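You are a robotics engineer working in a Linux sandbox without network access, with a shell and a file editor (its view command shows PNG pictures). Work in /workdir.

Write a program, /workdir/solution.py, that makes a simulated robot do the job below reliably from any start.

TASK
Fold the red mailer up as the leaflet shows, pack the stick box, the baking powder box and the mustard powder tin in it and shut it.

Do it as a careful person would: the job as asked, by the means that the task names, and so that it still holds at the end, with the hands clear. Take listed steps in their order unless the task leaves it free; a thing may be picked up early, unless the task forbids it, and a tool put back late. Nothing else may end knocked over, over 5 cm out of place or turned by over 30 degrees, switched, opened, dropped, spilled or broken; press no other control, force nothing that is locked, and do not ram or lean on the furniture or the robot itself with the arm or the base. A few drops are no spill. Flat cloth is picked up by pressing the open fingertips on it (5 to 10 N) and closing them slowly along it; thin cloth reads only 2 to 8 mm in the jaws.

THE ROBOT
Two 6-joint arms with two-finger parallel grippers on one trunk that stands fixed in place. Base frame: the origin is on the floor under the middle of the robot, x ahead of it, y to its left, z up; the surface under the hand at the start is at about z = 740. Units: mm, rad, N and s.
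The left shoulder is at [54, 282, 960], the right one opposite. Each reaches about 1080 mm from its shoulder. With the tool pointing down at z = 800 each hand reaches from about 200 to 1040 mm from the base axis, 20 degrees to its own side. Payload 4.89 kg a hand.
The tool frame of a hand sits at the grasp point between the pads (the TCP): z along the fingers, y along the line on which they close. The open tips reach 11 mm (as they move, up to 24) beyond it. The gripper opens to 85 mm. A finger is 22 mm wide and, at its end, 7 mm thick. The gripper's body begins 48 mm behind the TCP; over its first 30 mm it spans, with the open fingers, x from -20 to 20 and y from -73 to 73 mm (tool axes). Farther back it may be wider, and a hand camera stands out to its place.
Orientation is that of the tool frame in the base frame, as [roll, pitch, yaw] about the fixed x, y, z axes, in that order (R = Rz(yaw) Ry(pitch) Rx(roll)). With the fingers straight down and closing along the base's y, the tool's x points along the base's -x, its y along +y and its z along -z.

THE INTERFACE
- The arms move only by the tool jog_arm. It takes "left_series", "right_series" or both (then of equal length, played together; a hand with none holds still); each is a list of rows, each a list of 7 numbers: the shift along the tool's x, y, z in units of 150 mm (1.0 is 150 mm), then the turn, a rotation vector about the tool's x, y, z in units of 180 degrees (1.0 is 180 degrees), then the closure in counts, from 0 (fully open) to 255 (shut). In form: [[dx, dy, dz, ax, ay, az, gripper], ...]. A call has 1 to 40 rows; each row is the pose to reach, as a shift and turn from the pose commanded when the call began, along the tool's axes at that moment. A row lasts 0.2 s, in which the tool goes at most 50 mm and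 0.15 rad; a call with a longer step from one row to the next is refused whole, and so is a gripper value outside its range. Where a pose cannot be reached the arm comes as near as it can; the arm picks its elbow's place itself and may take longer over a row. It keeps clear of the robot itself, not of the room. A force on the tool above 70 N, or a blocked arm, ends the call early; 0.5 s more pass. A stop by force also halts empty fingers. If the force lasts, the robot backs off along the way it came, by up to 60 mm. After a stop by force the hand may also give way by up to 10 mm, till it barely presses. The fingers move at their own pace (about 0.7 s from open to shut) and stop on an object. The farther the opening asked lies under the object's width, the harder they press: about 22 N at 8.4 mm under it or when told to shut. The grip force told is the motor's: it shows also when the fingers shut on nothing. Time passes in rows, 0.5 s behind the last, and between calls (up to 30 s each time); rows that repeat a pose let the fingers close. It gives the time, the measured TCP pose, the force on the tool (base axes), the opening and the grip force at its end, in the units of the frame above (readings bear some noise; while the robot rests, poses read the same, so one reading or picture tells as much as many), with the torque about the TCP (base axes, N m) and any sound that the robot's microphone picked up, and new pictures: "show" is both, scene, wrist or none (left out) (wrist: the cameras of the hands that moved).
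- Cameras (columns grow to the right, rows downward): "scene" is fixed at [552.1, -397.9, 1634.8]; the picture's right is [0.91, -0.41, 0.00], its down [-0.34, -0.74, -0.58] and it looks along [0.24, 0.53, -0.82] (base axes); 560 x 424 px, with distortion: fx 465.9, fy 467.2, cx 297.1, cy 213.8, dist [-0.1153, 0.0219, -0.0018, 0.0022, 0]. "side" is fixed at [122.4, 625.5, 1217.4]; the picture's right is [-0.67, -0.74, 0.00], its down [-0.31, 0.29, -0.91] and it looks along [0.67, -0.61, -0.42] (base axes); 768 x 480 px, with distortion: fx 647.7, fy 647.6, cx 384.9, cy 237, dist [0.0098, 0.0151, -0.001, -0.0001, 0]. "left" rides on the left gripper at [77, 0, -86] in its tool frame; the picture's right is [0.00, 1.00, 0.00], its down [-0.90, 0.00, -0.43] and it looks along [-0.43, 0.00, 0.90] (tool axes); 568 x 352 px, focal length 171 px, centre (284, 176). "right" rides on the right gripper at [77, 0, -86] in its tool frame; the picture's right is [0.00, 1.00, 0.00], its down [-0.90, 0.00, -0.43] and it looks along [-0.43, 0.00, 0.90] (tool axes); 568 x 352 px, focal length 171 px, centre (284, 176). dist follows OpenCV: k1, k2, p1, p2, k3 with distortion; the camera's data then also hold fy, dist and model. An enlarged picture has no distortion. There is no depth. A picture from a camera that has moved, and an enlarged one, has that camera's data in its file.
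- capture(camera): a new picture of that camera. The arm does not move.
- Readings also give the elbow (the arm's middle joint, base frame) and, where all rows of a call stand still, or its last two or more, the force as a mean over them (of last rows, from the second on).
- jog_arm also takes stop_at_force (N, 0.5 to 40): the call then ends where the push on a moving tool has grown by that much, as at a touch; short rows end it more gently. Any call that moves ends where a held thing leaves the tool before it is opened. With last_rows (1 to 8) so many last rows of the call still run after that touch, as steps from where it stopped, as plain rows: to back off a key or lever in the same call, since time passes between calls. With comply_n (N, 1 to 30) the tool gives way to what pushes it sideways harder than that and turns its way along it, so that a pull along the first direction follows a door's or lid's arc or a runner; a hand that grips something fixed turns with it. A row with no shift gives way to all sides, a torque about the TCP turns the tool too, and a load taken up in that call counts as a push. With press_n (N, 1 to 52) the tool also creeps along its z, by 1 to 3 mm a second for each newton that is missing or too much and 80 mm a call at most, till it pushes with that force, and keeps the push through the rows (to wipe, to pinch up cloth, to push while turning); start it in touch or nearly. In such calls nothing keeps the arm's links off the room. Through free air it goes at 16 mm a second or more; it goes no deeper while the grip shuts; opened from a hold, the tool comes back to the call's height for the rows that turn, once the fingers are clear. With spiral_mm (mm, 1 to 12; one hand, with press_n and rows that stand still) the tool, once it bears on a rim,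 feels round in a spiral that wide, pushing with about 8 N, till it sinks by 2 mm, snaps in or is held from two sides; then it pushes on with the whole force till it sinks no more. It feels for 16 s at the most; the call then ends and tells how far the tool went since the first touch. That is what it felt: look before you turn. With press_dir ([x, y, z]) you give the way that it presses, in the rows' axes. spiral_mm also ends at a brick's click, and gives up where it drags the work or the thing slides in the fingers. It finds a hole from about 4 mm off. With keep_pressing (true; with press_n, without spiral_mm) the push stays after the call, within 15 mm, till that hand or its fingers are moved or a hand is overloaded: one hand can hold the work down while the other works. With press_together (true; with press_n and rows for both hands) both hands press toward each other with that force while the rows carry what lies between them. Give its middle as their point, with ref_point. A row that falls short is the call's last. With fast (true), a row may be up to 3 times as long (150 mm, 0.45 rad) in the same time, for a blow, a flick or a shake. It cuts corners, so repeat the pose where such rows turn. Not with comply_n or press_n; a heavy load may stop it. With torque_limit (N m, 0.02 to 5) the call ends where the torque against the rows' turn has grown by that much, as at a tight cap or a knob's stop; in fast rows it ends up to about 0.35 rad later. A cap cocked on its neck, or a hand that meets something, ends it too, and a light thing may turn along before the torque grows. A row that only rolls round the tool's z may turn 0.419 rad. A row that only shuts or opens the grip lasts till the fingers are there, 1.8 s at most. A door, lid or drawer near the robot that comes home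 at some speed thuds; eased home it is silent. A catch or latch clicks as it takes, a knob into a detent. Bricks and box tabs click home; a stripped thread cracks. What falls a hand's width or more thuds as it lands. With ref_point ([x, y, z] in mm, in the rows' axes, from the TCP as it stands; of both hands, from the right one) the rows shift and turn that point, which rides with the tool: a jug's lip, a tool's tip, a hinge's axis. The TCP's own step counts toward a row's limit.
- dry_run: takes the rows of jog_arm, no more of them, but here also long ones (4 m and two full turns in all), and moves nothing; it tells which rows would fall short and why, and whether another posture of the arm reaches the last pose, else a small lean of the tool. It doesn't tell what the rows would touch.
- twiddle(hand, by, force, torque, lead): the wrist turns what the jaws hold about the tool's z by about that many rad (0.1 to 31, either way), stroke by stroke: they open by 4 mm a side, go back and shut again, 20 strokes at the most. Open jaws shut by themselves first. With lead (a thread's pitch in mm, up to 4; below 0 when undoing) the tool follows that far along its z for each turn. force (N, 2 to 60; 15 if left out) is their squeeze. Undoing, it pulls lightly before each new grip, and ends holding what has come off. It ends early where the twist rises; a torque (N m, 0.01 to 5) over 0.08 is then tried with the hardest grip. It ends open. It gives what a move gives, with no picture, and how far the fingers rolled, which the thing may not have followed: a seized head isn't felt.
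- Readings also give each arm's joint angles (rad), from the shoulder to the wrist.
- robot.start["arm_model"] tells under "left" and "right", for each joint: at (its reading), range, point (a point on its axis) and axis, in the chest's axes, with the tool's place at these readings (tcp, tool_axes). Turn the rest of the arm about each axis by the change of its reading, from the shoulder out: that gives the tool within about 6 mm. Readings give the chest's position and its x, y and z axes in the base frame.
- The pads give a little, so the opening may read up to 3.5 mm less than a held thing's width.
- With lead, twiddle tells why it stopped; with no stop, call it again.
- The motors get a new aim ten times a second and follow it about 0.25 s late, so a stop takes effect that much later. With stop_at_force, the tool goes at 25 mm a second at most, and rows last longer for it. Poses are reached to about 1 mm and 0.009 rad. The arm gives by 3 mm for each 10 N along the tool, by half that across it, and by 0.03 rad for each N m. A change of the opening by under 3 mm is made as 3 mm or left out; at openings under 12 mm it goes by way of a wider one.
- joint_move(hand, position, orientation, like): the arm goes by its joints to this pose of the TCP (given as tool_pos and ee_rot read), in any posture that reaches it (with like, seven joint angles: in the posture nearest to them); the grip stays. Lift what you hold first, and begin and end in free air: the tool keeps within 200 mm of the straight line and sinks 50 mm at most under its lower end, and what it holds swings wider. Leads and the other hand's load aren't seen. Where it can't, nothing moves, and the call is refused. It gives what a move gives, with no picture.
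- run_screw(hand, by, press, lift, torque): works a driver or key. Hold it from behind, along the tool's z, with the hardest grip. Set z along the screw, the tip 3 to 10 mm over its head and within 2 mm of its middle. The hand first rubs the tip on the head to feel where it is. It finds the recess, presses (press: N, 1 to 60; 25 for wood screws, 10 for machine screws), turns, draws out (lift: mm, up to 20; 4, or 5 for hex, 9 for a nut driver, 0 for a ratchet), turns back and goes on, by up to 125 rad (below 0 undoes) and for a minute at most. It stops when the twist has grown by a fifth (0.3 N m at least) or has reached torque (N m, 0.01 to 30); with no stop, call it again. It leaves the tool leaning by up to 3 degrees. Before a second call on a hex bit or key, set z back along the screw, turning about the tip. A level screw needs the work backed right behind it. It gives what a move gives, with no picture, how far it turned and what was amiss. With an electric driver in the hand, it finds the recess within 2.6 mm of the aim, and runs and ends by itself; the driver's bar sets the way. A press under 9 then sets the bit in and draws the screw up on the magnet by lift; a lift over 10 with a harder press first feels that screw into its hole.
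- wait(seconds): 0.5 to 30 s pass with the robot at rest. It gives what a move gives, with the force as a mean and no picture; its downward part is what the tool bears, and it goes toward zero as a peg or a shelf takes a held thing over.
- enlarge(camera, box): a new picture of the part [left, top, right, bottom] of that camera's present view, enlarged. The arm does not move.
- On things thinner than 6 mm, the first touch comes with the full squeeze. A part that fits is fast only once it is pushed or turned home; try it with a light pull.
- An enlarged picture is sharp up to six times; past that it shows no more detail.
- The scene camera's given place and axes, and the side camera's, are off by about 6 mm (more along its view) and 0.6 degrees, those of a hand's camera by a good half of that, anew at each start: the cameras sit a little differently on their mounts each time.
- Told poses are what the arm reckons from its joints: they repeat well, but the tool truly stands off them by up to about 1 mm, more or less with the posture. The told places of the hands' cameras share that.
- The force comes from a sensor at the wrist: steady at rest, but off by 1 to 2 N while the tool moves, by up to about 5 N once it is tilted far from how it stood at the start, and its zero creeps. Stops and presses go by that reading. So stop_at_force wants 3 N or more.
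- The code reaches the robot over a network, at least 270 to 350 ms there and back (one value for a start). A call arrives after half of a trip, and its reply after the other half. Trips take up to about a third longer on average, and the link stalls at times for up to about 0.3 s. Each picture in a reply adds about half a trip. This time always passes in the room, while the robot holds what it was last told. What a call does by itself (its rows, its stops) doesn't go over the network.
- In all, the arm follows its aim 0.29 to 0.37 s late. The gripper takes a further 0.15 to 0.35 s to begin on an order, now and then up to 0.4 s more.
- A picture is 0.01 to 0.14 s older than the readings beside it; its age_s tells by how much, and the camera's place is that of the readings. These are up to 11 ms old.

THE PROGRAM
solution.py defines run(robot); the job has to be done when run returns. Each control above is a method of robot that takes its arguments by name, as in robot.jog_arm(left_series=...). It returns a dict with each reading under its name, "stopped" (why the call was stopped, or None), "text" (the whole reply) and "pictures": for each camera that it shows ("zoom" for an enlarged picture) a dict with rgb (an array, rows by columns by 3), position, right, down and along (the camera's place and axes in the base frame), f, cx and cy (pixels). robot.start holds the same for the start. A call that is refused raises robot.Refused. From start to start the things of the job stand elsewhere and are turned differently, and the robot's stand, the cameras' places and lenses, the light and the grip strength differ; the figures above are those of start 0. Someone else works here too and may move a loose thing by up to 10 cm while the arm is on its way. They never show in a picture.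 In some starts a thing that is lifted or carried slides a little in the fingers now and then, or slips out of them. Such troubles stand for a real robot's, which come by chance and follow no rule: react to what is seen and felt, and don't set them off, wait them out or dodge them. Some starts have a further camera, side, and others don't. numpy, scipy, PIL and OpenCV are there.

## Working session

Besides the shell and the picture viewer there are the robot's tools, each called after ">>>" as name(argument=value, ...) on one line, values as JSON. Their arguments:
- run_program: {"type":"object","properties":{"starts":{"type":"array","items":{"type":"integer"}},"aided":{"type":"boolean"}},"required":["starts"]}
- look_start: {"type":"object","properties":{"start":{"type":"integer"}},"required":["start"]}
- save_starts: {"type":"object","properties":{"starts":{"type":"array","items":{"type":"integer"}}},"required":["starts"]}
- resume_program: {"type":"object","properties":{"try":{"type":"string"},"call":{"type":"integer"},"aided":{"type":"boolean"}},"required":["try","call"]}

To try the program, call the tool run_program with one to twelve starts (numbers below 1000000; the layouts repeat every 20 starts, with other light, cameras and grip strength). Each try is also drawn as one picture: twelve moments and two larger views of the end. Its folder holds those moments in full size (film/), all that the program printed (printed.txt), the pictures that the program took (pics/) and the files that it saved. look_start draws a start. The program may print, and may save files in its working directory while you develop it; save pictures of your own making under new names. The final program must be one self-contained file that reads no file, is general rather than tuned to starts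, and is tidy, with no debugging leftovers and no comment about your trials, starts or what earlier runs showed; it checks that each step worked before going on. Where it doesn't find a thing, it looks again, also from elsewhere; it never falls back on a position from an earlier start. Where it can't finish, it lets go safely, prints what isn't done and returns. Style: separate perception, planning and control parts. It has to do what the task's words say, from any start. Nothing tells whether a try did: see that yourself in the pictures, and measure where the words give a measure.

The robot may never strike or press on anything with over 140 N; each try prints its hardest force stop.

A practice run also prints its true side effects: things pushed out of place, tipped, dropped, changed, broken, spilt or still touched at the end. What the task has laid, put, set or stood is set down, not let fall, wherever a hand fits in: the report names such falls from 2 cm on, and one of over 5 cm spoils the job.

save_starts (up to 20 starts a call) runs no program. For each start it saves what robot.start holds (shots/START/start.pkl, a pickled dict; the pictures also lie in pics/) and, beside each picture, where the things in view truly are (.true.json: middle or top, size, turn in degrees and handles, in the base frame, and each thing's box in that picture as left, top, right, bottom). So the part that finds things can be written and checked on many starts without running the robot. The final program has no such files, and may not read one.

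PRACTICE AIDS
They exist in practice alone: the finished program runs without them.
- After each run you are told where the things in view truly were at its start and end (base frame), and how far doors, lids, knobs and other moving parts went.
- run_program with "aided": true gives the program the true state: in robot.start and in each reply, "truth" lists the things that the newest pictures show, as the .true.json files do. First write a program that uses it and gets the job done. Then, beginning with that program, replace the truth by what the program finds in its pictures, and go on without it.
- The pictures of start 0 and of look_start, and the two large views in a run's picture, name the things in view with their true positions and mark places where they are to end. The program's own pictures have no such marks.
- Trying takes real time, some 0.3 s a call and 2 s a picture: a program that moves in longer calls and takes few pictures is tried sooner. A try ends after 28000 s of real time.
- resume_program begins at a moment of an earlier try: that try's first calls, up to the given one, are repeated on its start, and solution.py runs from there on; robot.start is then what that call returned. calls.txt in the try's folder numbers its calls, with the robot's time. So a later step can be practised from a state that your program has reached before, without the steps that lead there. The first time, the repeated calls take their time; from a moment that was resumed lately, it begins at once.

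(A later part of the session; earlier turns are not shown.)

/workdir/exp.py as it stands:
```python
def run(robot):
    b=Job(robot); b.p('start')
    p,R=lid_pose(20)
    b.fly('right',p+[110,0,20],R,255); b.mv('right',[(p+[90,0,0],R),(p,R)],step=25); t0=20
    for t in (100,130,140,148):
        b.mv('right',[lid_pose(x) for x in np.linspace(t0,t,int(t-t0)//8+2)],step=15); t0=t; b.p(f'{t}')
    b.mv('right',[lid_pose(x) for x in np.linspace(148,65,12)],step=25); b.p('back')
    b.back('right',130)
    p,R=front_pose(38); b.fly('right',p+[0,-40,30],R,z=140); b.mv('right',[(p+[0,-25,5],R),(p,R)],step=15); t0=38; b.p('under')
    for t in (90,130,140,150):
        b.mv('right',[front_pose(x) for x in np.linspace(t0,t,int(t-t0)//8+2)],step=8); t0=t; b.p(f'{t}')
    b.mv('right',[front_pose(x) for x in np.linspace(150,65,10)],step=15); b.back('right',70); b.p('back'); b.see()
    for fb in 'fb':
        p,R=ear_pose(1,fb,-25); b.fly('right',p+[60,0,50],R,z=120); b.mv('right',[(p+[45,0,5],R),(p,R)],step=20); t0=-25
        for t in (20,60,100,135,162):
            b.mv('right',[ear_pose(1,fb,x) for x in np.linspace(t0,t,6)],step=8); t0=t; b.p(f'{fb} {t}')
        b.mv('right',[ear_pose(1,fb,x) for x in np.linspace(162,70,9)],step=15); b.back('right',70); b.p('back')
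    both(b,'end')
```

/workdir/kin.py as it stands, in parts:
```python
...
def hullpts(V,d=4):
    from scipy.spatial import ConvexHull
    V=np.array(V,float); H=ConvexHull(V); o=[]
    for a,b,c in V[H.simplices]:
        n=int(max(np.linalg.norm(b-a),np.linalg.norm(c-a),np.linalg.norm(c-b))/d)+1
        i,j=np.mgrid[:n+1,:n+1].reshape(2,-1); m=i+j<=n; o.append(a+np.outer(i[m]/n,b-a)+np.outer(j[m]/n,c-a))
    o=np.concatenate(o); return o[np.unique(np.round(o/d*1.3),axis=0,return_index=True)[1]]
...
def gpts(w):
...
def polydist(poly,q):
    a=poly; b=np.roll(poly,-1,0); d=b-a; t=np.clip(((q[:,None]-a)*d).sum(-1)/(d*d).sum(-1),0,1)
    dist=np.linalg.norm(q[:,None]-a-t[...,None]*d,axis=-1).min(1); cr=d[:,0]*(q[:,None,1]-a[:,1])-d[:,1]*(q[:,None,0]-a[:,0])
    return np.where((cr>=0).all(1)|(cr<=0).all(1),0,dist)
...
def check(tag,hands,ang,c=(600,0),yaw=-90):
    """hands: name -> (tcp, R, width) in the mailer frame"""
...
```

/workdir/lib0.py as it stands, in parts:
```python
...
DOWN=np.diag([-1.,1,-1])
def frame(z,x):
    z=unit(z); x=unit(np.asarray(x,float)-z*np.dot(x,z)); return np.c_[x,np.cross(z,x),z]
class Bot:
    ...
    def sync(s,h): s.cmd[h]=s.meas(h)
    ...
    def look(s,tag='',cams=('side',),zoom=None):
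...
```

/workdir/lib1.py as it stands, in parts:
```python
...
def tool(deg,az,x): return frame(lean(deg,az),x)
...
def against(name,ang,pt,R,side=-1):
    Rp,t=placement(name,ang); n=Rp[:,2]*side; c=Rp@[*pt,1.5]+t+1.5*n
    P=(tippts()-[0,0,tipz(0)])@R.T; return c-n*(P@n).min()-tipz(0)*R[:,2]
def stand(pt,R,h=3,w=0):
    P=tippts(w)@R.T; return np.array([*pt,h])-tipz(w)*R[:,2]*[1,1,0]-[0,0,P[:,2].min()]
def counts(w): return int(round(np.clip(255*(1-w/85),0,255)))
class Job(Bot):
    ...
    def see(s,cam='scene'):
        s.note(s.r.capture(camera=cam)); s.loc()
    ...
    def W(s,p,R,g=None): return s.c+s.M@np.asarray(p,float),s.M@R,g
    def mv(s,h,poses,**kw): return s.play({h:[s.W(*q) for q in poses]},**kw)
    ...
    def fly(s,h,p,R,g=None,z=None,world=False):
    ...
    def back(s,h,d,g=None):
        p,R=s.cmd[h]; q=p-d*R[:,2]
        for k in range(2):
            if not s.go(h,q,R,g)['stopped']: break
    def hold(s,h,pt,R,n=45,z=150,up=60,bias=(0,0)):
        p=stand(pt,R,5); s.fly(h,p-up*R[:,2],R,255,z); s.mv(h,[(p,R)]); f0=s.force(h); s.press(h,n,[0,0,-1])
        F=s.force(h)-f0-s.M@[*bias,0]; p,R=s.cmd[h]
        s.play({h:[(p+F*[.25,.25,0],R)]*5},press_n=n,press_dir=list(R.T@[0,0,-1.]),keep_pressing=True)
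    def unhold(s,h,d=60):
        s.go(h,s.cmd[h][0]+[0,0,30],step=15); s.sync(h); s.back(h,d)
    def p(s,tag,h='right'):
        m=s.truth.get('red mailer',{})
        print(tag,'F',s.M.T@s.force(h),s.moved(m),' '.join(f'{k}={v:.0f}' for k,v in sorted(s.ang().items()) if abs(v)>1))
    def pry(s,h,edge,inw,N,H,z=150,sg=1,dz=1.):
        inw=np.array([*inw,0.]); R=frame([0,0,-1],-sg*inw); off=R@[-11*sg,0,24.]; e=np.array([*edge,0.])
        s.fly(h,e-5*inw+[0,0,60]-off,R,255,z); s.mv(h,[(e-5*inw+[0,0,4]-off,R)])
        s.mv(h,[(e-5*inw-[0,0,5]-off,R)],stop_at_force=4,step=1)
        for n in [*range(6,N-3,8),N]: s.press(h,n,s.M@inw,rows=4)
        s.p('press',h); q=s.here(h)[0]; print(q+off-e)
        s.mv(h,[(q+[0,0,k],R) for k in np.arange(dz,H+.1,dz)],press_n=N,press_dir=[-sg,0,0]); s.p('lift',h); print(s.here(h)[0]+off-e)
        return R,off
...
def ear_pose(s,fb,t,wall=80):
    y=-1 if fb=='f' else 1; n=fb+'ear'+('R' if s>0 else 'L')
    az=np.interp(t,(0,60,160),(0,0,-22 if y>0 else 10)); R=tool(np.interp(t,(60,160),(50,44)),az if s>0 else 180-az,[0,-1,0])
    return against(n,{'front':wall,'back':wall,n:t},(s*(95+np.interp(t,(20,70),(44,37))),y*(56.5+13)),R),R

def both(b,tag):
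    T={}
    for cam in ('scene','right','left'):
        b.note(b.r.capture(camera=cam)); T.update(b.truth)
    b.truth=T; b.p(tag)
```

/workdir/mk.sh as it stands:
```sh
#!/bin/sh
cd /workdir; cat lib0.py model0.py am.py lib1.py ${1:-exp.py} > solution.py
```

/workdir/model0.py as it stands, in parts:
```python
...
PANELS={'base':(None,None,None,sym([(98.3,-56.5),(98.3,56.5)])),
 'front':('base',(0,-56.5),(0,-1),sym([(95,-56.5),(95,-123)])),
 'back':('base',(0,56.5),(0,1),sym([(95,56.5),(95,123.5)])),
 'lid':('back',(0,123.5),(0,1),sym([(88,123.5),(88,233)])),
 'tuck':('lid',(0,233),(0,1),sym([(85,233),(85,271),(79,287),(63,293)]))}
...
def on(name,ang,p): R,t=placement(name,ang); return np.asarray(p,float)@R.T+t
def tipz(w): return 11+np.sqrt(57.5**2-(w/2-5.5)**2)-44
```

>>> resume_program(try="022_start3", call=66, aided=true)

```text
start 3: the program ran to its end; ended at 242 s after 39 calls; force stops 1, the hardest at 72 N; side effects: gift box left front ear is still touched; gift box left side is still touched; gift box left dust is still touched; picture: runs/023_start3/film.png
truly, at the start (base frame, mm): red mailer middle [589.0, -41.0, 741.0], turned -79.0 degrees; stick box middle [727.0, 240.0, 749.0], turned 179.0 degrees; red mailer inside top [593.0, -40.0, 743.0], turned -79.0 degrees; baking powder box middle [676.0, -363.0, 749.0], turned -67.0 degrees; mustard powder tin middle [510.0, -275.0, 749.0], turned 58.0 degrees; red mailer right inner wall middle [627.0, -243.0, 741.0], turned to 0.0 degrees (shut 90.0, open 0.0); red mailer left inner wall middle [550.0, 160.0, 741.0], turned to 0.0 degrees (shut 90.0, open 0.0); red mailer right front ear middle [524.0, -176.0, 741.0], turned to -0.0 degrees (shut 90.0, open 0.0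); red mailer left back ear middle [653.0, 94.0, 741.0], turned to 0.0 degrees (shut 90.0, open 0.0); red mailer right wall top middle [621.0, -207.0, 741.0], turned to 0.0 degrees (shut 90.0, open 0.0); red mailer left wall top middle [557.0, 125.0, 741.0], turned to 0.0 degrees (shut 90.0, open 0.0); red mailer left lid wing middle [743.0, 102.0, 741.0], turned to 0.0 degrees (shut 90.0, open 0.0); red mailer left outer wall middle [564.0, 89.0, 741.0], turned to -0.0 degrees (shut 90.0, open 0.0); red mailer right outer wall middle [614.0, -171.0, 741.0], turned to -0.0 degrees (shut 90.0, open 0.0); red mailer left front ear middle [479.0, 60.0, 741.0], turned to -0.0 degrees (shut 90.0, open 0.0); red mailer right back ear middle [698.0, -142.0, 741.0], turned to 0.0 degrees (shut 90.0, open 0.0)
truly, at the end (base frame, mm): red mailer middle [662.0, 106.0, 741.0], turned -90.0 degrees; stick box middle [796.0, 292.0, 749.0], turned 129.0 degrees; red mailer inside top [666.0, 106.0, 743.0], turned -90.0 degrees; baking powder box middle [676.0, -363.0, 749.0], turned -67.0 degrees; mustard powder tin middle [510.0, -275.0, 749.0], turned 58.0 degrees; red mailer left front ear middle [582.0, 226.0, 763.0], turned to -1.5 degrees (shut 90.0, open 0.0); red mailer left lid wing middle [652.0, 201.0, 800.0], turned to 73.0 degrees (shut 90.0, open 0.0); red mailer left outer wall middle [663.0, 238.0, 741.0], turned to -0.0 degrees (shut 90.0, open 0.0); red mailer left wall top middle [663.0, 275.0, 742.0], turned to 10.4 degrees (shut 90.0, open 0.0); red mailer right front ear middle [585.0, -13.0, 767.0], turned to 9.5 degrees (shut 90.0, open 0.0); red mailer left back ear middle [716.0, 226.0, 774.0], turned to -1.3 degrees (shut 90.0, open 0.0); red mailer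 left inner wall middle [663.0, 311.0, 749.0], turned to 0.1 degrees (shut 90.0, open 0.0); red mailer right inner wall middle [662.0, -99.0, 742.0], turned to -0.0 degrees (shut 90.0, open 0.0); red mailer right lid wing middle [654.0, 0.0, 808.0], turned to 39.1 degrees (shut 90.0, open 0.0); red mailer right wall top middle [662.0, -63.0, 742.0], turned to -0.0 degrees (shut 90.0, open 0.0); red mailer front wall middle [582.0, 106.0, 765.0], turned to 43.9 degrees (shut 90.0, open 0.0)
truly, parts that move: red mailer right inner wall turns from 90 (shut) to 0 (open) degrees: 0 at the start, -0.1 to 0 on the way, -0 at the end; red mailer left inner wall turns from 90 (shut) to 0 (open) degrees: 0 at the start, -0.2 to 0.8 on the way, 0.1 at the end; red mailer right front ear turns from 90 (shut) to 0 (open) degrees: -0 at the start, -6 to 32.6 on the way, 9.5 at the end; red mailer left back ear turns from 90 (shut) to 0 (open) degrees: 0 at the start, -8 to 0.1 on the way, -1.3 at the end; red mailer right wall top turns from 90 (shut) to 0 (open) degrees: 0 at the start, -0.1 to 0 on the way, -0 at the end; red mailer left wall top turns from 90 (shut) to 0 (open) degrees: 0 at the start, -0.7 to 11.2 on the way, 10.4 at the end; red mailer left lid wing turns from 90 (shut) to 0 (open) degrees: 0 at the start, 0 to 86.6 on the way, 73 at the end; red mailer left outer wall turns from 90 (shut) to 0 (open) degrees: -0 at the start, -4.4 to 3.3 on the way, -0 at the end
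.0, 0) back=141 bearL=-8 bearR=-8 front=54 lid=9 wingR=46
back F [-1.9 -0.7  3.7]  back=74 lid=1 wingR=46
under F [ 39.4 -34.1   8.4] ([544.0, 76.0, 752.0], -121.0, 5) bearL=-3 fearR=-6 outerL=3 topL=10 wingL=13 wingR=40
  STOP stopped in row 10 (right hand): the force on the tool passed its limit at 72 N (the readings are from after the stop); the commanded pose is now the measured one
90 F [ 3.4 -1.6 -1.7] ([557.0, 76.0, 761.0], -117.0, 8) bearL=-3 fearR=-6 outerL=2 topL=11 wingL=21 wingR=40
130 F [ 35.4 -18.9   6.7] ([637.0, 117.0, 744.0], -101.0, 2) bearL=-1 fearR=-4 topL=11 tuck=5 wingL=81 wingR=37
140 F [ 40.3 -18.    9.1] ([642.0, 121.0, 743.0], -98.0, 1) bearL=-1 fearR=-4 outerL=-2 topL=11 tuck=8 wingL=83 wingR=37
150 F [ 42.  -16.2   9.3] ([646.0, 124.0, 742.0], -95.0, 1) bearL=-1 fearR=-4 outerL=-2 topL=11 tuck=10 wingL=87 wingR=37
back F [ 1.  -0.3 -1.1] ([624.0, 98.0, 742.0], -109.0, 0) bearL=-1 fearR=-4 front=45 lid=75 topL=10 tuck=2 wingL=77 wingR=38
f 20 F [ 9.7 -2.1  4.3] ([639.0, 105.0, 744.0], -103.0, 2) bearL=-1 fearL=-5 fearR=7 outerL=-3 outerR=1 topL=10 wingL=78 wingR=38
f 60 F [-0.2 -0.2  1.4] ([653.0, 102.0, 741.0], -94.0, 0) bearL=-1 fearL=-2 fearR=3 front=55 topL=10 wingL=71 wingR=38
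f 100 F [-0.1 -0.1  1.7] ([666.0, 105.0, 741.0], -88.0, 0) bearL=-1 fearL=-2 fearR=2 front=58 topL=10 tuck=1 wingL=69 wingR=38
f 135 F [-0.1  0.2  1.2] ([668.0, 106.0, 742.0], -87.0, 0) bearL=-1 fearL=-2 fearR=2 front=61 topL=10 tuck=1 wingL=69 wingR=38
f 162 F [14.6  1.8  3.3] ([666.0, 111.0, 744.0], -88.0, 2) bearL=-1 fearL=-2 fearR=2 front=61 outerL=2 topL=10 tuck=2 wingL=75 wingR=38
back F [-0.6 -0.   1.1] ([668.0, 109.0, 741.0], -87.0, 0) bearL=-1 fearL=-2 fearR=2 front=58 lid=70 topL=10 wingL=73 wingR=38
b 20 F [-0.7  0.3  1.3]  bearL=-1 fearL=-2 fearR=2 topL=10 wingL=72 wingR=38
b 60 F [-0.2  0.9  1.5] ([664.0, 107.0, 741.0], -89.0, 0) bearL=-1 fearL=-2 fearR=-3 topL=10 wingL=72 wingR=38
b 100 F [6.2 1.4 2.1] ([663.0, 109.0, 741.0], -89.0, 0) bearL=-1 fearL=-2 topL=10 wingL=75 wingR=38
b 135 F [30.6  8.2 10.4] ([665.0, 119.0, 743.0], -90.0, 1) bearL=-1 fearL=-2 fearR=10 outerL=-4 outerR=1 topL=10 wingL=78 wingR=38
b 162 F [35.8  2.2 21.5] ([665.0, 123.0, 744.0], -88.0, 2) bearL=-1 fearL=-2 fearR=33 outerL=-4 outerR=2 topL=10 wingL=80 wingR=39
back F [-0.5  0.3  0.9] ([662.0, 106.0, 741.0], -90.0, 0) bearL=-1 fearL=-2 fearR=10 front=44 topL=10 wingL=73 wingR=39
end F [-0.5  0.3  0.9]  bearL=-1 fearL=-2 fearR=10 front=44 topL=10 wingL=73 wingR=39
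```

```bash
cd /workdir && head -7 runs/023_start3/printed.txt; python3 - <<'E'
s=open('exp.py').read()
s=s.replace("for t in (100,130,140,148):","for t in (100,130,148,158):").replace("np.linspace(148,65,12)","np.linspace(158,65,12)")
s=s.replace("b.fly('right',p+[0,-40,30],R,z=140)","b.fly('right',p+[0,-40,30],R,z=290)").replace("b.fly('right',p+[60,0,50],R,z=120)","b.fly('right',p+[90,0,50],R,z=290 if fb=='f' else 0)")
s=s.replace("b.back('right',70); b.p('back')\n    both","b.back('right',130); b.p('back')\n    both")
open('exp.py','w').write(s)
E
./mk.sh
```

```text
start F [0.4 0.1 0.5] ([602.0, 0.0, 742.0], -90.0, 0) wingR=52
100 F [-1.1  1.5  3.9]  back=98 lid=4 wingR=52
130 F [-1.1  1.9  3.1]  back=128 front=58 lid=4 wingR=52
140 F [1.  3.1 5.5] ([602.0, 0.0, 741.0], -90.0, 0) back=137 bearL=-2 bearR=-2 front=58 lid=4 wingR=52
148 F [ 4.1  4.4 11.4] ([601.0, 0.0, 741.0], -90.0, 0) back=141 bearL=-8 bearR=-8 front=54 lid=9 wingR=46
back F [-1.9 -0.7  3.7]  back=74 lid=1 wingR=46
under F [ 39.4 -34.1   8.4] ([544.0, 76.0, 752.0], -121.0, 5) bearL=-3 fearR=-6 outerL=3 topL=10 wingL=13 wingR=40
```

>>> resume_program(try="022_start3", call=66, aided=true)

```text
start 3: the program ran to its end; ended at 248 s after 39 calls; force stops 0; side effects: gift box left inner is still touched; picture: runs/024_start3/film.png
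truly, at the start (base frame, mm): red mailer middle [589.0, -41.0, 741.0], turned -79.0 degrees; stick box middle [727.0, 240.0, 749.0], turned 179.0 degrees; red mailer inside top [593.0, -40.0, 743.0], turned -79.0 degrees; baking powder box middle [676.0, -363.0, 749.0], turned -67.0 degrees; mustard powder tin middle [510.0, -275.0, 749.0], turned 58.0 degrees; red mailer right inner wall middle [627.0, -243.0, 741.0], turned to 0.0 degrees (shut 90.0, open 0.0); red mailer left inner wall middle [550.0, 160.0, 741.0], turned to 0.0 degrees (shut 90.0, open 0.0); red mailer right front ear middle [524.0, -176.0, 741.0], turned to -0.0 degrees (shut 90.0, open 0.0); red mailer left back ear middle [653.0, 94.0, 741.0], turned to 0.0 degrees (shut 90.0, open 0.0); red mailer right wall top middle [621.0, -207.0, 741.0], turned to 0.0 degrees (shut 90.0, open 0.0); red mailer left wall top middle [557.0, 125.0, 741.0], turned to 0.0 degrees (shut 90.0, open 0.0); red mailer left lid wing middle [743.0, 102.0, 741.0], turned to 0.0 degrees (shut 90.0, open 0.0); red mailer left outer wall middle [564.0, 89.0, 741.0], turned to -0.0 degrees (shut 90.0, open 0.0); red mailer right outer wall middle [614.0, -171.0, 741.0], turned to -0.0 degrees (shut 90.0, open 0.0); red mailer left front ear middle [479.0, 60.0, 741.0], turned to -0.0 degrees (shut 90.0, open 0.0); red mailer right back ear middle [698.0, -142.0, 741.0], turned to 0.0 degrees (shut 90.0, open 0.0)
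truly, at the end (base frame, mm): red mailer middle [606.0, 1.0, 741.0], turned -89.0 degrees; stick box middle [727.0, 240.0, 749.0], turned 179.0 degrees; red mailer inside top [610.0, 1.0, 743.0], turned -89.0 degrees; baking powder box middle [676.0, -363.0, 749.0], turned -67.0 degrees; mustard powder tin middle [510.0, -275.0, 749.0], turned 58.0 degrees; red mailer left inner wall middle [602.0, 206.0, 741.0], turned to 0.8 degrees (shut 90.0, open 0.0); red mailer left wall top middle [603.0, 169.0, 741.0], turned to -0.7 degrees (shut 90.0, open 0.0); red mailer left outer wall middle [603.0, 133.0, 741.0], turned to -0.0 degrees (shut 90.0, open 0.0); red mailer left front ear middle [537.0, 119.0, 772.0], turned to -0.8 degrees (shut 90.0, open 0.0); red mailer left back ear middle [675.0, 122.0, 770.0], turned to -8.1 degrees (shut 90.0, open 0.0); red mailer right inner wall middle [610.0, -204.0, 742.0], turned to 0.0 degrees (shut 90.0, open 0.0); red mailer right wall top middle [609.0, -168.0, 742.0], turned to 0.1 degrees (shut 90.0, open 0.0); red mailer right lid wing middle [694.0, -104.0, 861.0], turned to 40.4 degrees (shut 90.0, open 0.0); red mailer right outer wall middle [608.0, -131.0, 741.0], turned to -0.0 degrees (shut 90.0, open 0.0); red mailer right back ear middle [653.0, -97.0, 781.0], turned to 82.1 degrees (shut 90.0, open 0.0); red mailer left lid wing middle [705.0, 114.0, 855.0], turned to 0.1 degrees (shut 90.0, open 0.0)
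truly, parts that move: red mailer right inner wall turns from 90 (shut) to 0 (open) degrees: 0 at the start, 0 to 0 on the way, 0 at the end; red mailer left inner wall turns from 90 (shut) to 0 (open) degrees: 0 at the start, 0 to 1 on the way, 0.8 at the end; red mailer right front ear turns from 90 (shut) to 0 (open) degrees: -0 at the start, -8.8 to 158.2 on the way, 82.8 at the end; red mailer left back ear turns from 90 (shut) to 0 (open) degrees: 0 at the start, -18.2 to 0.1 on the way, -8.1 at the end; red mailer right wall top turns from 90 (shut) to 0 (open) degrees: 0 at the start, 0 to 0.1 on the way, 0.1 at the end; red mailer left wall top turns from 90 (shut) to 0 (open) degrees: 0 at the start, -0.7 to 0.1 on the way, -0.7 at the end; red mailer left lid wing turns from 90 (shut) to 0 (open) degrees: 0 at the start, 0 to 0.1 on the way, 0.1 at the end; red mailer left outer wall turns from 90 (shut) to 0 (open) degrees: -0 at the start, -1.2 to 0.1 on the way, -0 at the end
start F [0.4 0.1 0.5] ([602.0, 0.0, 742.0], -90.0, 0) wingR=52
100 F [-1.1  1.5  3.9]  back=98 lid=4 wingR=52
130 F [-1.1  1.9  3.1]  back=128 front=58 lid=4 wingR=52
148 F [ 5.3  6.8 11.6] ([601.0, 0.0, 741.0], -90.0, 0) back=140 bearL=-6 bearR=-6 front=54 lid=10 wingR=47
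158 F [ 6.  10.5 21.8]  back=146 bearL=-18 bearR=-18 front=48 lid=15 wingR=33
back F [-2.  -0.9  4.1]  back=77 bearL=-8 bearR=-8 lid=1 wingR=40
under F [ 2.  -0.7 -1.4]  back=77 bearL=-8 fearR=-2 front=47 lid=1
90 F [ 0.2 -2.1 -2.1] ([601.0, 0.0, 742.0], -90.0, 0) back=77 bearL=-8 fearR=-2 front=90 lid=1 outerL=-1
130 F [ 0.2 -3.2  0.1] ([602.0, 0.0, 742.0], -90.0, 0) back=77 bearL=-8 fearR=-1 front=129 lid=1
140 F [ 0.3 -4.5  2.6] ([602.0, 0.0, 741.0], -90.0, 0) back=77 bearL=-8 fearL=-2 fearR=-2 front=137 lid=1
150 F [ 2.3 -6.6 11.9] ([606.0, 1.0, 741.0], -89.0, 0) back=76 bearL=-8 fearL=-9 fearR=-9 front=142 lid=1
back F [ 1.2  0.3 -1.2] ([606.0, 1.0, 742.0], -89.0, 0) back=76 bearL=-8 front=78 lid=1
f 20 F [-1.5 -1.7  2.5]  bearL=-8 bearR=-8 fearR=20 front=78
f 60 F [-0.4 -0.8  1.9]  bearL=-8 bearR=-8 fearR=61 wingR=40
f 100 F [ 0.8 -0.1  1.8]  bearL=-8 bearR=-8 fearR=100 front=79
f 135 F [-0.1  0.9  2.4] ([606.0, 1.0, 741.0], -89.0, 0) bearL=-8 bearR=-8 fearR=134 front=77
f 162 F [-0.5  1.   2.6]  back=76 bearL=-8 bearR=-8 fearR=158 front=72
back F [-1.3  0.6  1.8]  bearL=-8 fearR=83 wingR=40
b 20 F [-1.6  1.7  2.1] ([606.0, 1.0, 742.0], -89.0, 0) bearL=-8 bearR=21 fearR=83 wingR=40
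b 60 F [0.2 0.9 2.3] ([606.0, 1.0, 741.0], -89.0, 0) bearL=-8 bearR=61 fearR=83 wingR=40
b 100 F [0.9 1.2 1.9] ([606.0, 1.0, 742.0], -89.0, 0) bearL=-8 bearR=99 fearR=83 wingR=40
b 135 F [ 1.2 -0.2  1.4] ([606.0, 1.0, 741.0], -89.0, 0) back=74 bearL=-8 bearR=132 fearR=83 wingR=40
b 162 F [ 0.3 -0.3  1.8]  back=68 bearL=-8 bearR=156 fearR=83 wingR=40
back F [-1.4 -0.1  2. ]  bearL=-8 bearR=82 wingR=40
end F [-1.4 -0.1  2. ]  bearL=-8 bearR=82 wingR=40
```

```bash
cd /workdir && cat >> lib1.py <<'E'
def roll_pose(s,o,T,ro=50,ri=42,gap=0):
    k='R' if s>0 else 'L'; ang={'outer'+k:o,'top'+k:T/2,'inner'+k:T/2}
    A=on('outer'+k,ang,(s*(98.3+ro),-4,-gap)); B=on('inner'+k,ang,(s*(172.1+ri),-4,0))
    if B[2]<A[2]: A[2]=B[2]
    d=B-A; w=np.linalg.norm(d); d/=w; z=np.array([-s*abs(d[2]),0,-abs(d[0])]); R=frame(z,[0,-1,0])
    return (A+B)/2-tipz(w)*z,R,counts(w)
E
cat > d1.py <<'E'
exec(open('/workdir/kin.py').read())
base={'back':76,'front':76,'wingR':40,'fearR':85,'bearR':85,'fearL':85,'bearL':85}
for s,k,w,h in ((1,'R','right','left'),(-1,'L','left','right')):
  if s<0: base.update(outerR=90,topR=90,innerR=90)
  RH=tool(28,180 if s>0 else 0,[s,0,0]); H=(stand((-25*s,0),RH),RH,0)
  R=frame([0,0,-1],[s,0,0])
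  for T in (100,130,160):
    a={**base,'top'+k:T/2,'inner'+k:T/2}; check(f'over {T}',{h:H,w:(against('inner'+k,a,(s*222,-20),R),R,0)},a)
  for o,T in ((35,80),(45,80),(70,80),(90,80),(90,110),(90,140),(90,180)):
    a={**base,'outer'+k:o,'top'+k:T/2,'inner'+k:T/2}; p,R,g=roll_pose(s,o,T); check(f'{o} {T} {g}',{h:H,w:(p,R,round(85-g/3))},a)
E
python3 d1.py | cut -c1-220
```

```text
over 100       | l q=[1.9 2.7 1.1 1.8] tab 40/86 base:0@24 lid:11@-64 fearL:11@-64 bearL:11@-62 | r q=[ 1.9  2.4  1.6 -1.4] tab 102/151 innerR:-0@24 | gg 110 ga 121 aa 188
over 130       | l q=[1.9 2.7 1.1 1.8] tab 40/86 base:0@24 lid:11@-64 fearL:11@-64 bearL:11@-62 | r q=[ 1.9  2.4  1.6 -1.3] tab 97/146 wingR:5@-64 innerR:0@24 | gg 82 ga 91 aa 158
over 160       | l q=[1.9 2.7 1.1 1.8] tab 40/86 base:0@24 lid:11@-64 fearL:11@-64 bearL:11@-62 | r q=[ 1.9  2.4  1.6 -1.3] tab 74/123 wingR:1@-64 fearR:8@-16 innerR:0@24 | gg 52 ga 67 aa 132
35 80 86       | l q=[1.9 2.7 1.1 1.8] tab 40/86 base:0@24 lid:11@-64 fearL:11@-64 bearL:11@-62 | r q=[ 1.8  1.2  0.2 -1.4] tab -10/20 outerR:-0@20 topR:9@6 innerR:-0@20 | gg 134 ga 189 aa 281
45 80 86       | l q=[1.9 2.7 1.1 1.8] tab 40/86 base:0@24 lid:11@-64 fearL:11@-64 bearL:11@-62 | r q=[ 2.   2.   0.3 -0.8] tab 11/48 outerR:-0@20 topR:9@6 innerR:-0@20 | gg 117 ga 172 aa 264
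70 80 86       | l q=[1.9 2.7 1.1 1.8] tab 40/86 base:0@24 lid:11@-64 fearL:11@-64 bearL:11@-62 | r q=[ 2.   2.6  0.6 -0.1] tab 53/107 outerR:-0@20 topR:9@6 innerR:-0@20 | gg 80 ga 130 aa 211
90 80 86       | l q=[1.9 2.7 1.1 1.8] tab 40/86 base:0@24 lid:11@-64 fearL:11@-64 bearL:11@-62 | r q=[1.9 2.6 1.  0.1] tab 76/134 fearR:-1@20 bearR:4@20 outerR:-0@20 topR:9@6 innerR:-0@20 | gg 39 ga 94 aa 159
90 110 112     | l q=[1.9 2.7 1.1 1.8] tab 40/86 base:0@24 lid:11@-64 fearL:11@-64 bearL:11@-62 | r q=[1.8 2.4 1.4 0.3] tab 89/144 fearR:-1@21 bearR:4@21 outerR:0@21 topR:3@4 innerR:0@21 | gg 7 ga 46 aa 113
90 140 147     | l q=[1.9 2.7 1.1 1.8] tab 40/86 base:0@24 lid:11@-64 fearL:11@-64 bearL:11@-62 | r q=[1.7 2.3 1.6 0.3] tab 83/132 fearR:-1@8 bearR:1@23 outerR:-0@-5 topR:0@-5 innerR:-0@23 | gg 7 ga 28 aa 94
90 180 226     | l q=[1.9 2.7 1.1 1.8] tab 40/86 base:0@24 lid:11@-64 fearL:11@-64 bearL:11@-62 | r q=[1.8 2.4 1.6 0.3] tab 71/120 fearR:-1@7 bearR:-1@22 outerR:0@-13 topR:3@-17 innerR:0@24 | gg 26 ga 40 aa 104
over 100       | r q=[1.9 2.7 1.1 1.8] tab 40/86 base:0@24 lid:11@-64 fearR:11@-62 bearR:11@-64 outerR:4@-67 topR:1@-60 innerR:1@-60 | l q=[ 1.9  2.4  1.6 -1.4] tab 102/151 innerL:-0@24 | gg 110 ga 121 aa 188
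over 130       | r q=[1.9 2.7 1.1 1.8] tab 40/86 base:0@24 lid:11@-64 fearR:11@-62 bearR:11@-64 outerR:4@-67 topR:1@-60 innerR:1@-60 | l q=[ 1.9  2.4  1.6 -1.3] tab 97/146 innerL:0@24 | gg 82 ga 91 aa 158
over 160       | r q=[1.9 2.7 1.1 1.8] tab 40/86 base:0@24 lid:11@-64 fearR:11@-62 bearR:11@-64 outerR:4@-67 topR:1@-60 innerR:1@-60 | l q=[ 1.9  2.4  1.6 -1.3] tab 74/123 fearL:8@-16 innerL:0@24 | gg 52 ga 67 aa 132
35 80 86       | r q=[1.9 2.7 1.1 1.8] tab 40/86 base:0@24 lid:11@-64 fearR:11@-62 bearR:11@-64 outerR:4@-67 topR:1@-60 innerR:1@-60 | l q=[ 1.8  1.2  0.2 -1.4] tab -10/20 outerL:-0@20 topL:9@6 innerL:-0@20 | gg 134 ga 1
45 80 86       | r q=[1.9 2.7 1.1 1.8] tab 40/86 base:0@24 lid:11@-64 fearR:11@-62 bearR:11@-64 outerR:4@-67 topR:1@-60 innerR:1@-60 | l q=[ 2.   2.   0.3 -0.8] tab 11/48 outerL:-0@20 topL:9@6 innerL:-0@20 | gg 117 ga 17
70 80 86       | r q=[1.9 2.7 1.1 1.8] tab 40/86 base:0@24 lid:11@-64 fearR:11@-62 bearR:11@-64 outerR:4@-67 topR:1@-60 innerR:1@-60 | l q=[ 2.   2.6  0.6 -0.1] tab 53/107 outerL:-0@20 topL:9@6 innerL:-0@20 | gg 80 ga 13
90 80 86       | r q=[1.9 2.7 1.1 1.8] tab 40/86 base:0@24 lid:11@-64 fearR:11@-62 bearR:11@-64 outerR:4@-67 topR:1@-60 innerR:1@-60 | l q=[1.9 2.6 1.  0.1] tab 76/134 fearL:-1@20 bearL:4@20 outerL:-0@20 topL:9@6 innerL:
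90 110 112     | r q=[1.9 2.7 1.1 1.8] tab 40/86 base:0@24 lid:11@-64 fearR:11@-62 bearR:11@-64 outerR:4@-67 topR:1@-60 innerR:1@-60 | l q=[1.8 2.4 1.4 0.3] tab 89/144 fearL:-1@21 bearL:4@21 outerL:0@21 topL:3@4 innerL:0
90 140 147     | r q=[1.9 2.7 1.1 1.8] tab 40/86 base:0@24 lid:11@-64 fearR:11@-62 bearR:11@-64 outerR:4@-67 topR:1@-60 innerR:1@-60 | l q=[1.7 2.3 1.6 0.4] tab 83/132 fearL:-1@8 bearL:1@23 outerL:-0@-5 topL:0@-5 innerL:
90 180 226     | r q=[1.9 2.7 1.1 1.8] tab 40/86 base:0@24 lid:11@-64 fearR:11@-62 bearR:11@-64 outerR:4@-67 topR:1@-60 innerR:1@-60 | l q=[1.8 2.4 1.6 0.3] tab 71/120 fearL:-1@7 bearL:-1@22 outerL:0@-13 topL:3@-17 inner
```

```bash
cd /workdir && python3 - <<'E'
s=open('lib1.py').read()
s=s.replace("""    d=B-A; w=np.linalg.norm(d); d/=w; z=np.array([-s*abs(d[2]),0,-abs(d[0])]); R=frame(z,[0,-1,0])
    return (A+B)/2-tipz(w)*z,R,counts(w)""","""    d=B-A; w=np.linalg.norm(d); l=min(np.arctan2(d[2],abs(d[0])),np.radians(66)); d=np.array([-s*np.cos(l),0,np.sin(l)]); z=np.array([-s*np.sin(l),0,-np.cos(l)]); R=frame(z,[0,-1,0])
    return A+d*w/2-tipz(w)*z,R,counts(w)""")
open('lib1.py','w').write(s)
E
cat > d2.py <<'E'
exec(open('/workdir/kin.py').read())
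from scipy.spatial import cKDTree
base={'back':76,'front':76,'wingR':40,'fearR':85,'bearR':85,'fearL':85,'bearL':85,'outerL':90,'topL':90,'innerL':90}
def cardpts(ang):
    o=[]
    for n,(_,_,_,poly) in PANELS.items():
        if n=='base': continue
        g=np.mgrid[-240:240:4,-125:295:4].reshape(2,-1).T.astype(float); g=g[polydist(poly,g)==0]; o.append(on(n,ang,np.c_[g,np.full(len(g),1.5)]))
    return np.concatenate(o)
O=[cardpts(base),cardpts({**base,'wingL':40,'back':86,'front':86})]
for o,T in ((90,80),(90,110),(90,125),(90,140),(90,180)):
    p,R,g=roll_pose(1,o,T); O.append(gpts(round(85-g/3))@R.T+p)
    for d in (180,210,242): O.append(p-R[:,2]*d+hullpts([(41*np.cos(a),41*np.sin(a),z) for a in np.arange(0,6.28,.5) for z in (-15,15)],10)@R.T)
tr=cKDTree(np.concatenate(O)); g=gpts(0)[::6]; rng=np.random.default_rng(0); res=[]
for k in range(4000):
    x=rng.uniform([-55,-25,5,150,-180],[0,25,40,240,180]); R=tool(x[2],x[3],[np.cos(np.radians(x[4])),np.sin(np.radians(x[4])),0]); p=stand(x[:2],R)
    res.append((min(tr.query(g@R.T+p)[0].min(),tr.query(p-np.outer([180,242],R[:,2]))[0].min()-41),*x))
print(np.array(sorted(res)[::-1][:12]))
E
python3 d2.py
```

```text
[[  11.9   -9.6   -1.5   17.7  200.2 -138.5]
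 [  11.   -33.3   -1.3    6.1  237.3 -139.6]
 [  10.7  -24.    -0.7    7.4  191.3 -137.9]
 [  10.7  -15.7    1.3   16.5  210.3 -135.8]
 [  10.4  -19.6   -3.1   11.   200.3 -150.8]
 [  10.   -22.1    6.6   12.8  228.9 -142.4]
 [   9.5  -15.9    7.7   17.2  209.3 -136.3]
 [   8.8  -13.9  -13.6   12.4  210.  -111.2]
 [   8.6   -3.   -16.8   16.6  163.1  173.5]
 [   8.6  -20.4    5.5   16.9  218.1 -144.3]
 [   8.4  -13.1   -9.3   10.5  184.8 -166.5]
 [   7.9  -14.6   -1.5   10.2  207.4 -146.3]]
```

```bash
cd /workdir && cat >> lib1.py <<'E'
def ears(b,s,h,top=168):
    for fb in 'fb':
        p,R=ear_pose(s,fb,-25); b.fly(h,p+[90*s,0,50],R,255,z=200 if fb=='f' else 0); b.mv(h,[(p+[45*s,0,5],R),(p,R)],step=20)
        b.mv(h,[ear_pose(s,fb,x) for x in np.linspace(-25,top,24)],step=8); b.p(f'{fb} {top}',h)
        b.mv(h,[ear_pose(s,fb,x) for x in np.linspace(top,70,9)],step=15); b.back(h,130); b.p('back',h)
def midhold(s): return (-18*s,0),tool(15,205 if s>0 else -25,[-.77*s,-.64,0])
E
cat > exp.py <<'E'
def run(robot):
    b=Job(robot); b.p('start')
    b.unhold('left'); b.hold('right',(200,0),tool(25,0,[0,-1,0]),n=30,z=110); b.p('hold')
    ears(b,-1,'left')
    b.unhold('right'); b.fly('right',[450,-400,1000],DOWN,world=True); b.see(); b.p('ears')
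    b.hold('left',*midhold(1),n=40,z=200,up=120); b.p('hold','left')
    s=1;k='R';h='right'
    R,off=b.pry(h,(238*s,-10),(-s,0),10,22)
    A=lambda T:{'top'+k:T/2,'inner'+k:T/2}
    ed=lambda t,d:(on('inner'+k,A(t),(238*s,-10,0))-[0,0,d]-off,R)
    b.mv(h,[ed(t,d) for t,d in ((30,1),(40,3),(50,6))],step=6); b.p('50')
    b.mv(h,[ed(t,d) for t,d in ((60,8),(70,10),(80,13))],step=6); b.p('80'); b.sync(h)
    for T in (100,130,160):
        b.mv(h,[(against('inner'+k,A(t),(222*s,-20),R),R) for t in (T-15,T)],step=8); b.p(f'{T}')
    b.mv(h,[(against('inner'+k,A(t),(222*s,-20),R),R) for t in (140,120,100)]+[(np.array([215*s,-20,55])-off,R)],step=15); b.p('rel'); b.sync(h)
    b.look('',zoom=(b.W((150,0,40),R)[0],150)); both(b,'end')
E
./mk.sh; tail -3 runs/024_start3/calls.txt
```

```text
103 246.8 s capture
104 247.3 s capture
105 247.7 s capture
```

>>> resume_program(try="024_start3", call=105, aided=true)

```text
start 3: the program ran to its end; ended at 344 s after 42 calls; force stops 0; side effects: gift box is still touched; picture: runs/025_start3/film.png
truly, at the start (base frame, mm): red mailer middle [589.0, -41.0, 741.0], turned -79.0 degrees; stick box middle [727.0, 240.0, 749.0], turned 179.0 degrees; red mailer inside top [593.0, -40.0, 743.0], turned -79.0 degrees; baking powder box middle [676.0, -363.0, 749.0], turned -67.0 degrees; mustard powder tin middle [510.0, -275.0, 749.0], turned 58.0 degrees; red mailer right inner wall middle [627.0, -243.0, 741.0], turned to 0.0 degrees (shut 90.0, open 0.0); red mailer left inner wall middle [550.0, 160.0, 741.0], turned to 0.0 degrees (shut 90.0, open 0.0); red mailer right front ear middle [524.0, -176.0, 741.0], turned to -0.0 degrees (shut 90.0, open 0.0); red mailer left back ear middle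 [653.0, 94.0, 741.0], turned to 0.0 degrees (shut 90.0, open 0.0); red mailer right wall top middle [621.0, -207.0, 741.0], turned to 0.0 degrees (shut 90.0, open 0.0); red mailer left wall top middle [557.0, 125.0, 741.0], turned to 0.0 degrees (shut 90.0, open 0.0); red mailer left lid wing middle [743.0, 102.0, 741.0], turned to 0.0 degrees (shut 90.0, open 0.0); red mailer left outer wall middle [564.0, 89.0, 741.0], turned to -0.0 degrees (shut 90.0, open 0.0); red mailer right outer wall middle [614.0, -171.0, 741.0], turned to -0.0 degrees (shut 90.0, open 0.0); red mailer left front ear middle [479.0, 60.0, 741.0], turned to -0.0 degrees (shut 90.0, open 0.0); red mailer right back ear middle [698.0, -142.0, 741.0], turned to 0.0 degrees (shut 90.0, open 0.0)
truly, at the end (base frame, mm): red mailer middle [606.0, 1.0, 741.0], turned -89.0 degrees; stick box middle [715.0, 233.0, 749.0], turned 180.0 degrees; red mailer inside top [610.0, 1.0, 743.0], turned -89.0 degrees; baking powder box middle [676.0, -363.0, 749.0], turned -67.0 degrees; mustard powder tin middle [510.0, -275.0, 749.0], turned 58.0 degrees; red mailer right inner wall middle [608.0, -178.0, 774.0], turned to 75.2 degrees (shut 90.0, open 0.0); red mailer front wall middle [539.0, 0.0, 773.0], turned to 71.5 degrees (shut 90.0, open 0.0); red mailer back wall middle [675.0, 2.0, 773.0], turned to 67.4 degrees (shut 90.0, open 0.0); red mailer left front ear middle [562.0, 97.0, 780.0], turned to 85.7 degrees (shut 90.0, open 0.0); red mailer left back ear middle [650.0, 98.0, 781.0], turned to 85.1 degrees (shut 90.0, open 0.0); red mailer right wall top middle [608.0, -168.0, 742.0], turned to 3.6 degrees (shut 90.0, open 0.0); red mailer left outer wall middle [604.0, 133.0, 742.0],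 turned to 0.1 degrees (shut 90.0, open 0.0); red mailer right outer wall middle [608.0, -131.0, 741.0], turned to 0.0 degrees (shut 90.0, open 0.0); red mailer right front ear middle [564.0, -98.0, 780.0], turned to 82.8 degrees (shut 90.0, open 0.0); red mailer right back ear middle [653.0, -97.0, 781.0], turned to 82.1 degrees (shut 90.0, open 0.0); red mailer lid middle [708.0, 2.0, 854.0], turned to 1.0 degrees (shut 90.0, open 0.0)
truly, parts that move: red mailer right inner wall turns from 90 (shut) to 0 (open) degrees: 0 at the start, 0 to 146.4 on the way, 75.2 at the end; red mailer left inner wall turns from 90 (shut) to 0 (open) degrees: 0 at the start, 0 to 1 on the way, 0.5 at the end; red mailer right front ear turns from 90 (shut) to 0 (open) degrees: -0 at the start, -8.8 to 158.2 on the way, 82.8 at the end; red mailer left back ear turns from 90 (shut) to 0 (open) degrees: 0 at the start, -18.2 to 162 on the way, 85.1 at the end; red mailer right wall top turns from 90 (shut) to 0 (open) degrees: 0 at the start, -0.6 to 15.4 on the way, 3.6 at the end; red mailer left wall top turns from 90 (shut) to 0 (open) degrees: 0 at the start, -0.7 to 0.1 on the way, -0.5 at the end; red mailer left lid wing turns from 90 (shut) to 0 (open) degrees: 0 at the start, 0 to 0.1 on the way, 0.1 at the end; red mailer left outer wall turns from 90 (shut) to 0 (open) degrees: -0 at the start, -1.2 to 0.1 on the way, 0.1 at the end
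start F [-1.3 -0.1  2.1] ([606.0, 1.0, 741.0], -89.0, 0) bearL=-8 bearR=82 wingR=40
hold F [-0.9 -3.5 30.7] ([606.0, 1.0, 742.0], -89.0, 0) bearL=-8 bearR=82 fearR=83
f 168 F [ 1.  -0.5  0.3]  back=68 bearL=-8 bearR=82 fearL=164 fearR=83 front=72
back F [ 2.6 -1.9  0.2]  bearL=-8 bearR=82 fearL=86 fearR=83 wingR=40
b 168 F [ 1.3 -3.6  0.6] ([606.0, 1.0, 741.0], -89.0, 0) back=67 bearL=162 bearR=82 fearL=86 fearR=83
back F [ 2.6 -2.3  0.3] ([606.0, 1.0, 742.0], -89.0, 0) bearL=85 bearR=82 fearR=83 wingR=40
ears F [-0.6  0.5  0.1] ([606.0, 1.0, 741.0], -89.0, 0) back=67 bearL=85 bearR=82 fearL=86 front=72
hold F [-0.5 -5.4 40.6]  back=67 bearL=85 bearR=82 fearL=86 fearR=83 front=72
press F [11.1 -2.   2.8]  back=67 bearL=85 bearR=82 fearL=86 fearR=83 front=72
[-0.9 -0.4  0.2]
lift F [ 7.4 -1.1  1.6]  back=67 bearL=85 bearR=82 fearL=86 fearR=83 front=72 innerR=10 topR=10
[-4.1 -0.1 22.2]
50 F [ 6.6 -0.6  5.6]  back=67 bearL=85 bearR=82 fearL=86 fearR=83 front=72 innerR=34 topR=15
80 F [0.5 0.3 1. ]  back=67 bearL=85 bearR=82 fearL=86 fearR=83 front=72 innerR=68 outerR=3 topR=13 wingR=40
100 F [1.5 1.4 0.9]  back=67 bearL=85 bearR=82 fearL=86 fearR=83 front=72 innerR=80 outerR=9 topR=14 wingR=40
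130 F [ 1.  -0.3  0.9]  back=67 bearL=85 bearR=82 fearL=86 fearR=83 front=72 innerR=115 outerR=10 topR=13 wingR=40
160 F [0.2 0.3 1.1]  back=67 bearL=85 bearR=82 fearL=86 fearR=83 front=72 innerR=146 outerR=3 topR=11 wingR=40
rel F [-0.5  0.4  0.6]  back=67 bearL=85 bearR=82 fearL=86 fearR=83 front=72 innerR=75 topR=4
 [606.0, 1.0, 741.0] -89.0 0 BW=67 FW=72 LBE=85 LFE=86 RBE=82 RFE=83 RIW=75 RWT=4
end F [-0.5  0.4  0.6]  back=67 bearL=85 bearR=82 fearL=86 fearR=83 front=72 innerR=75 topR=4
```

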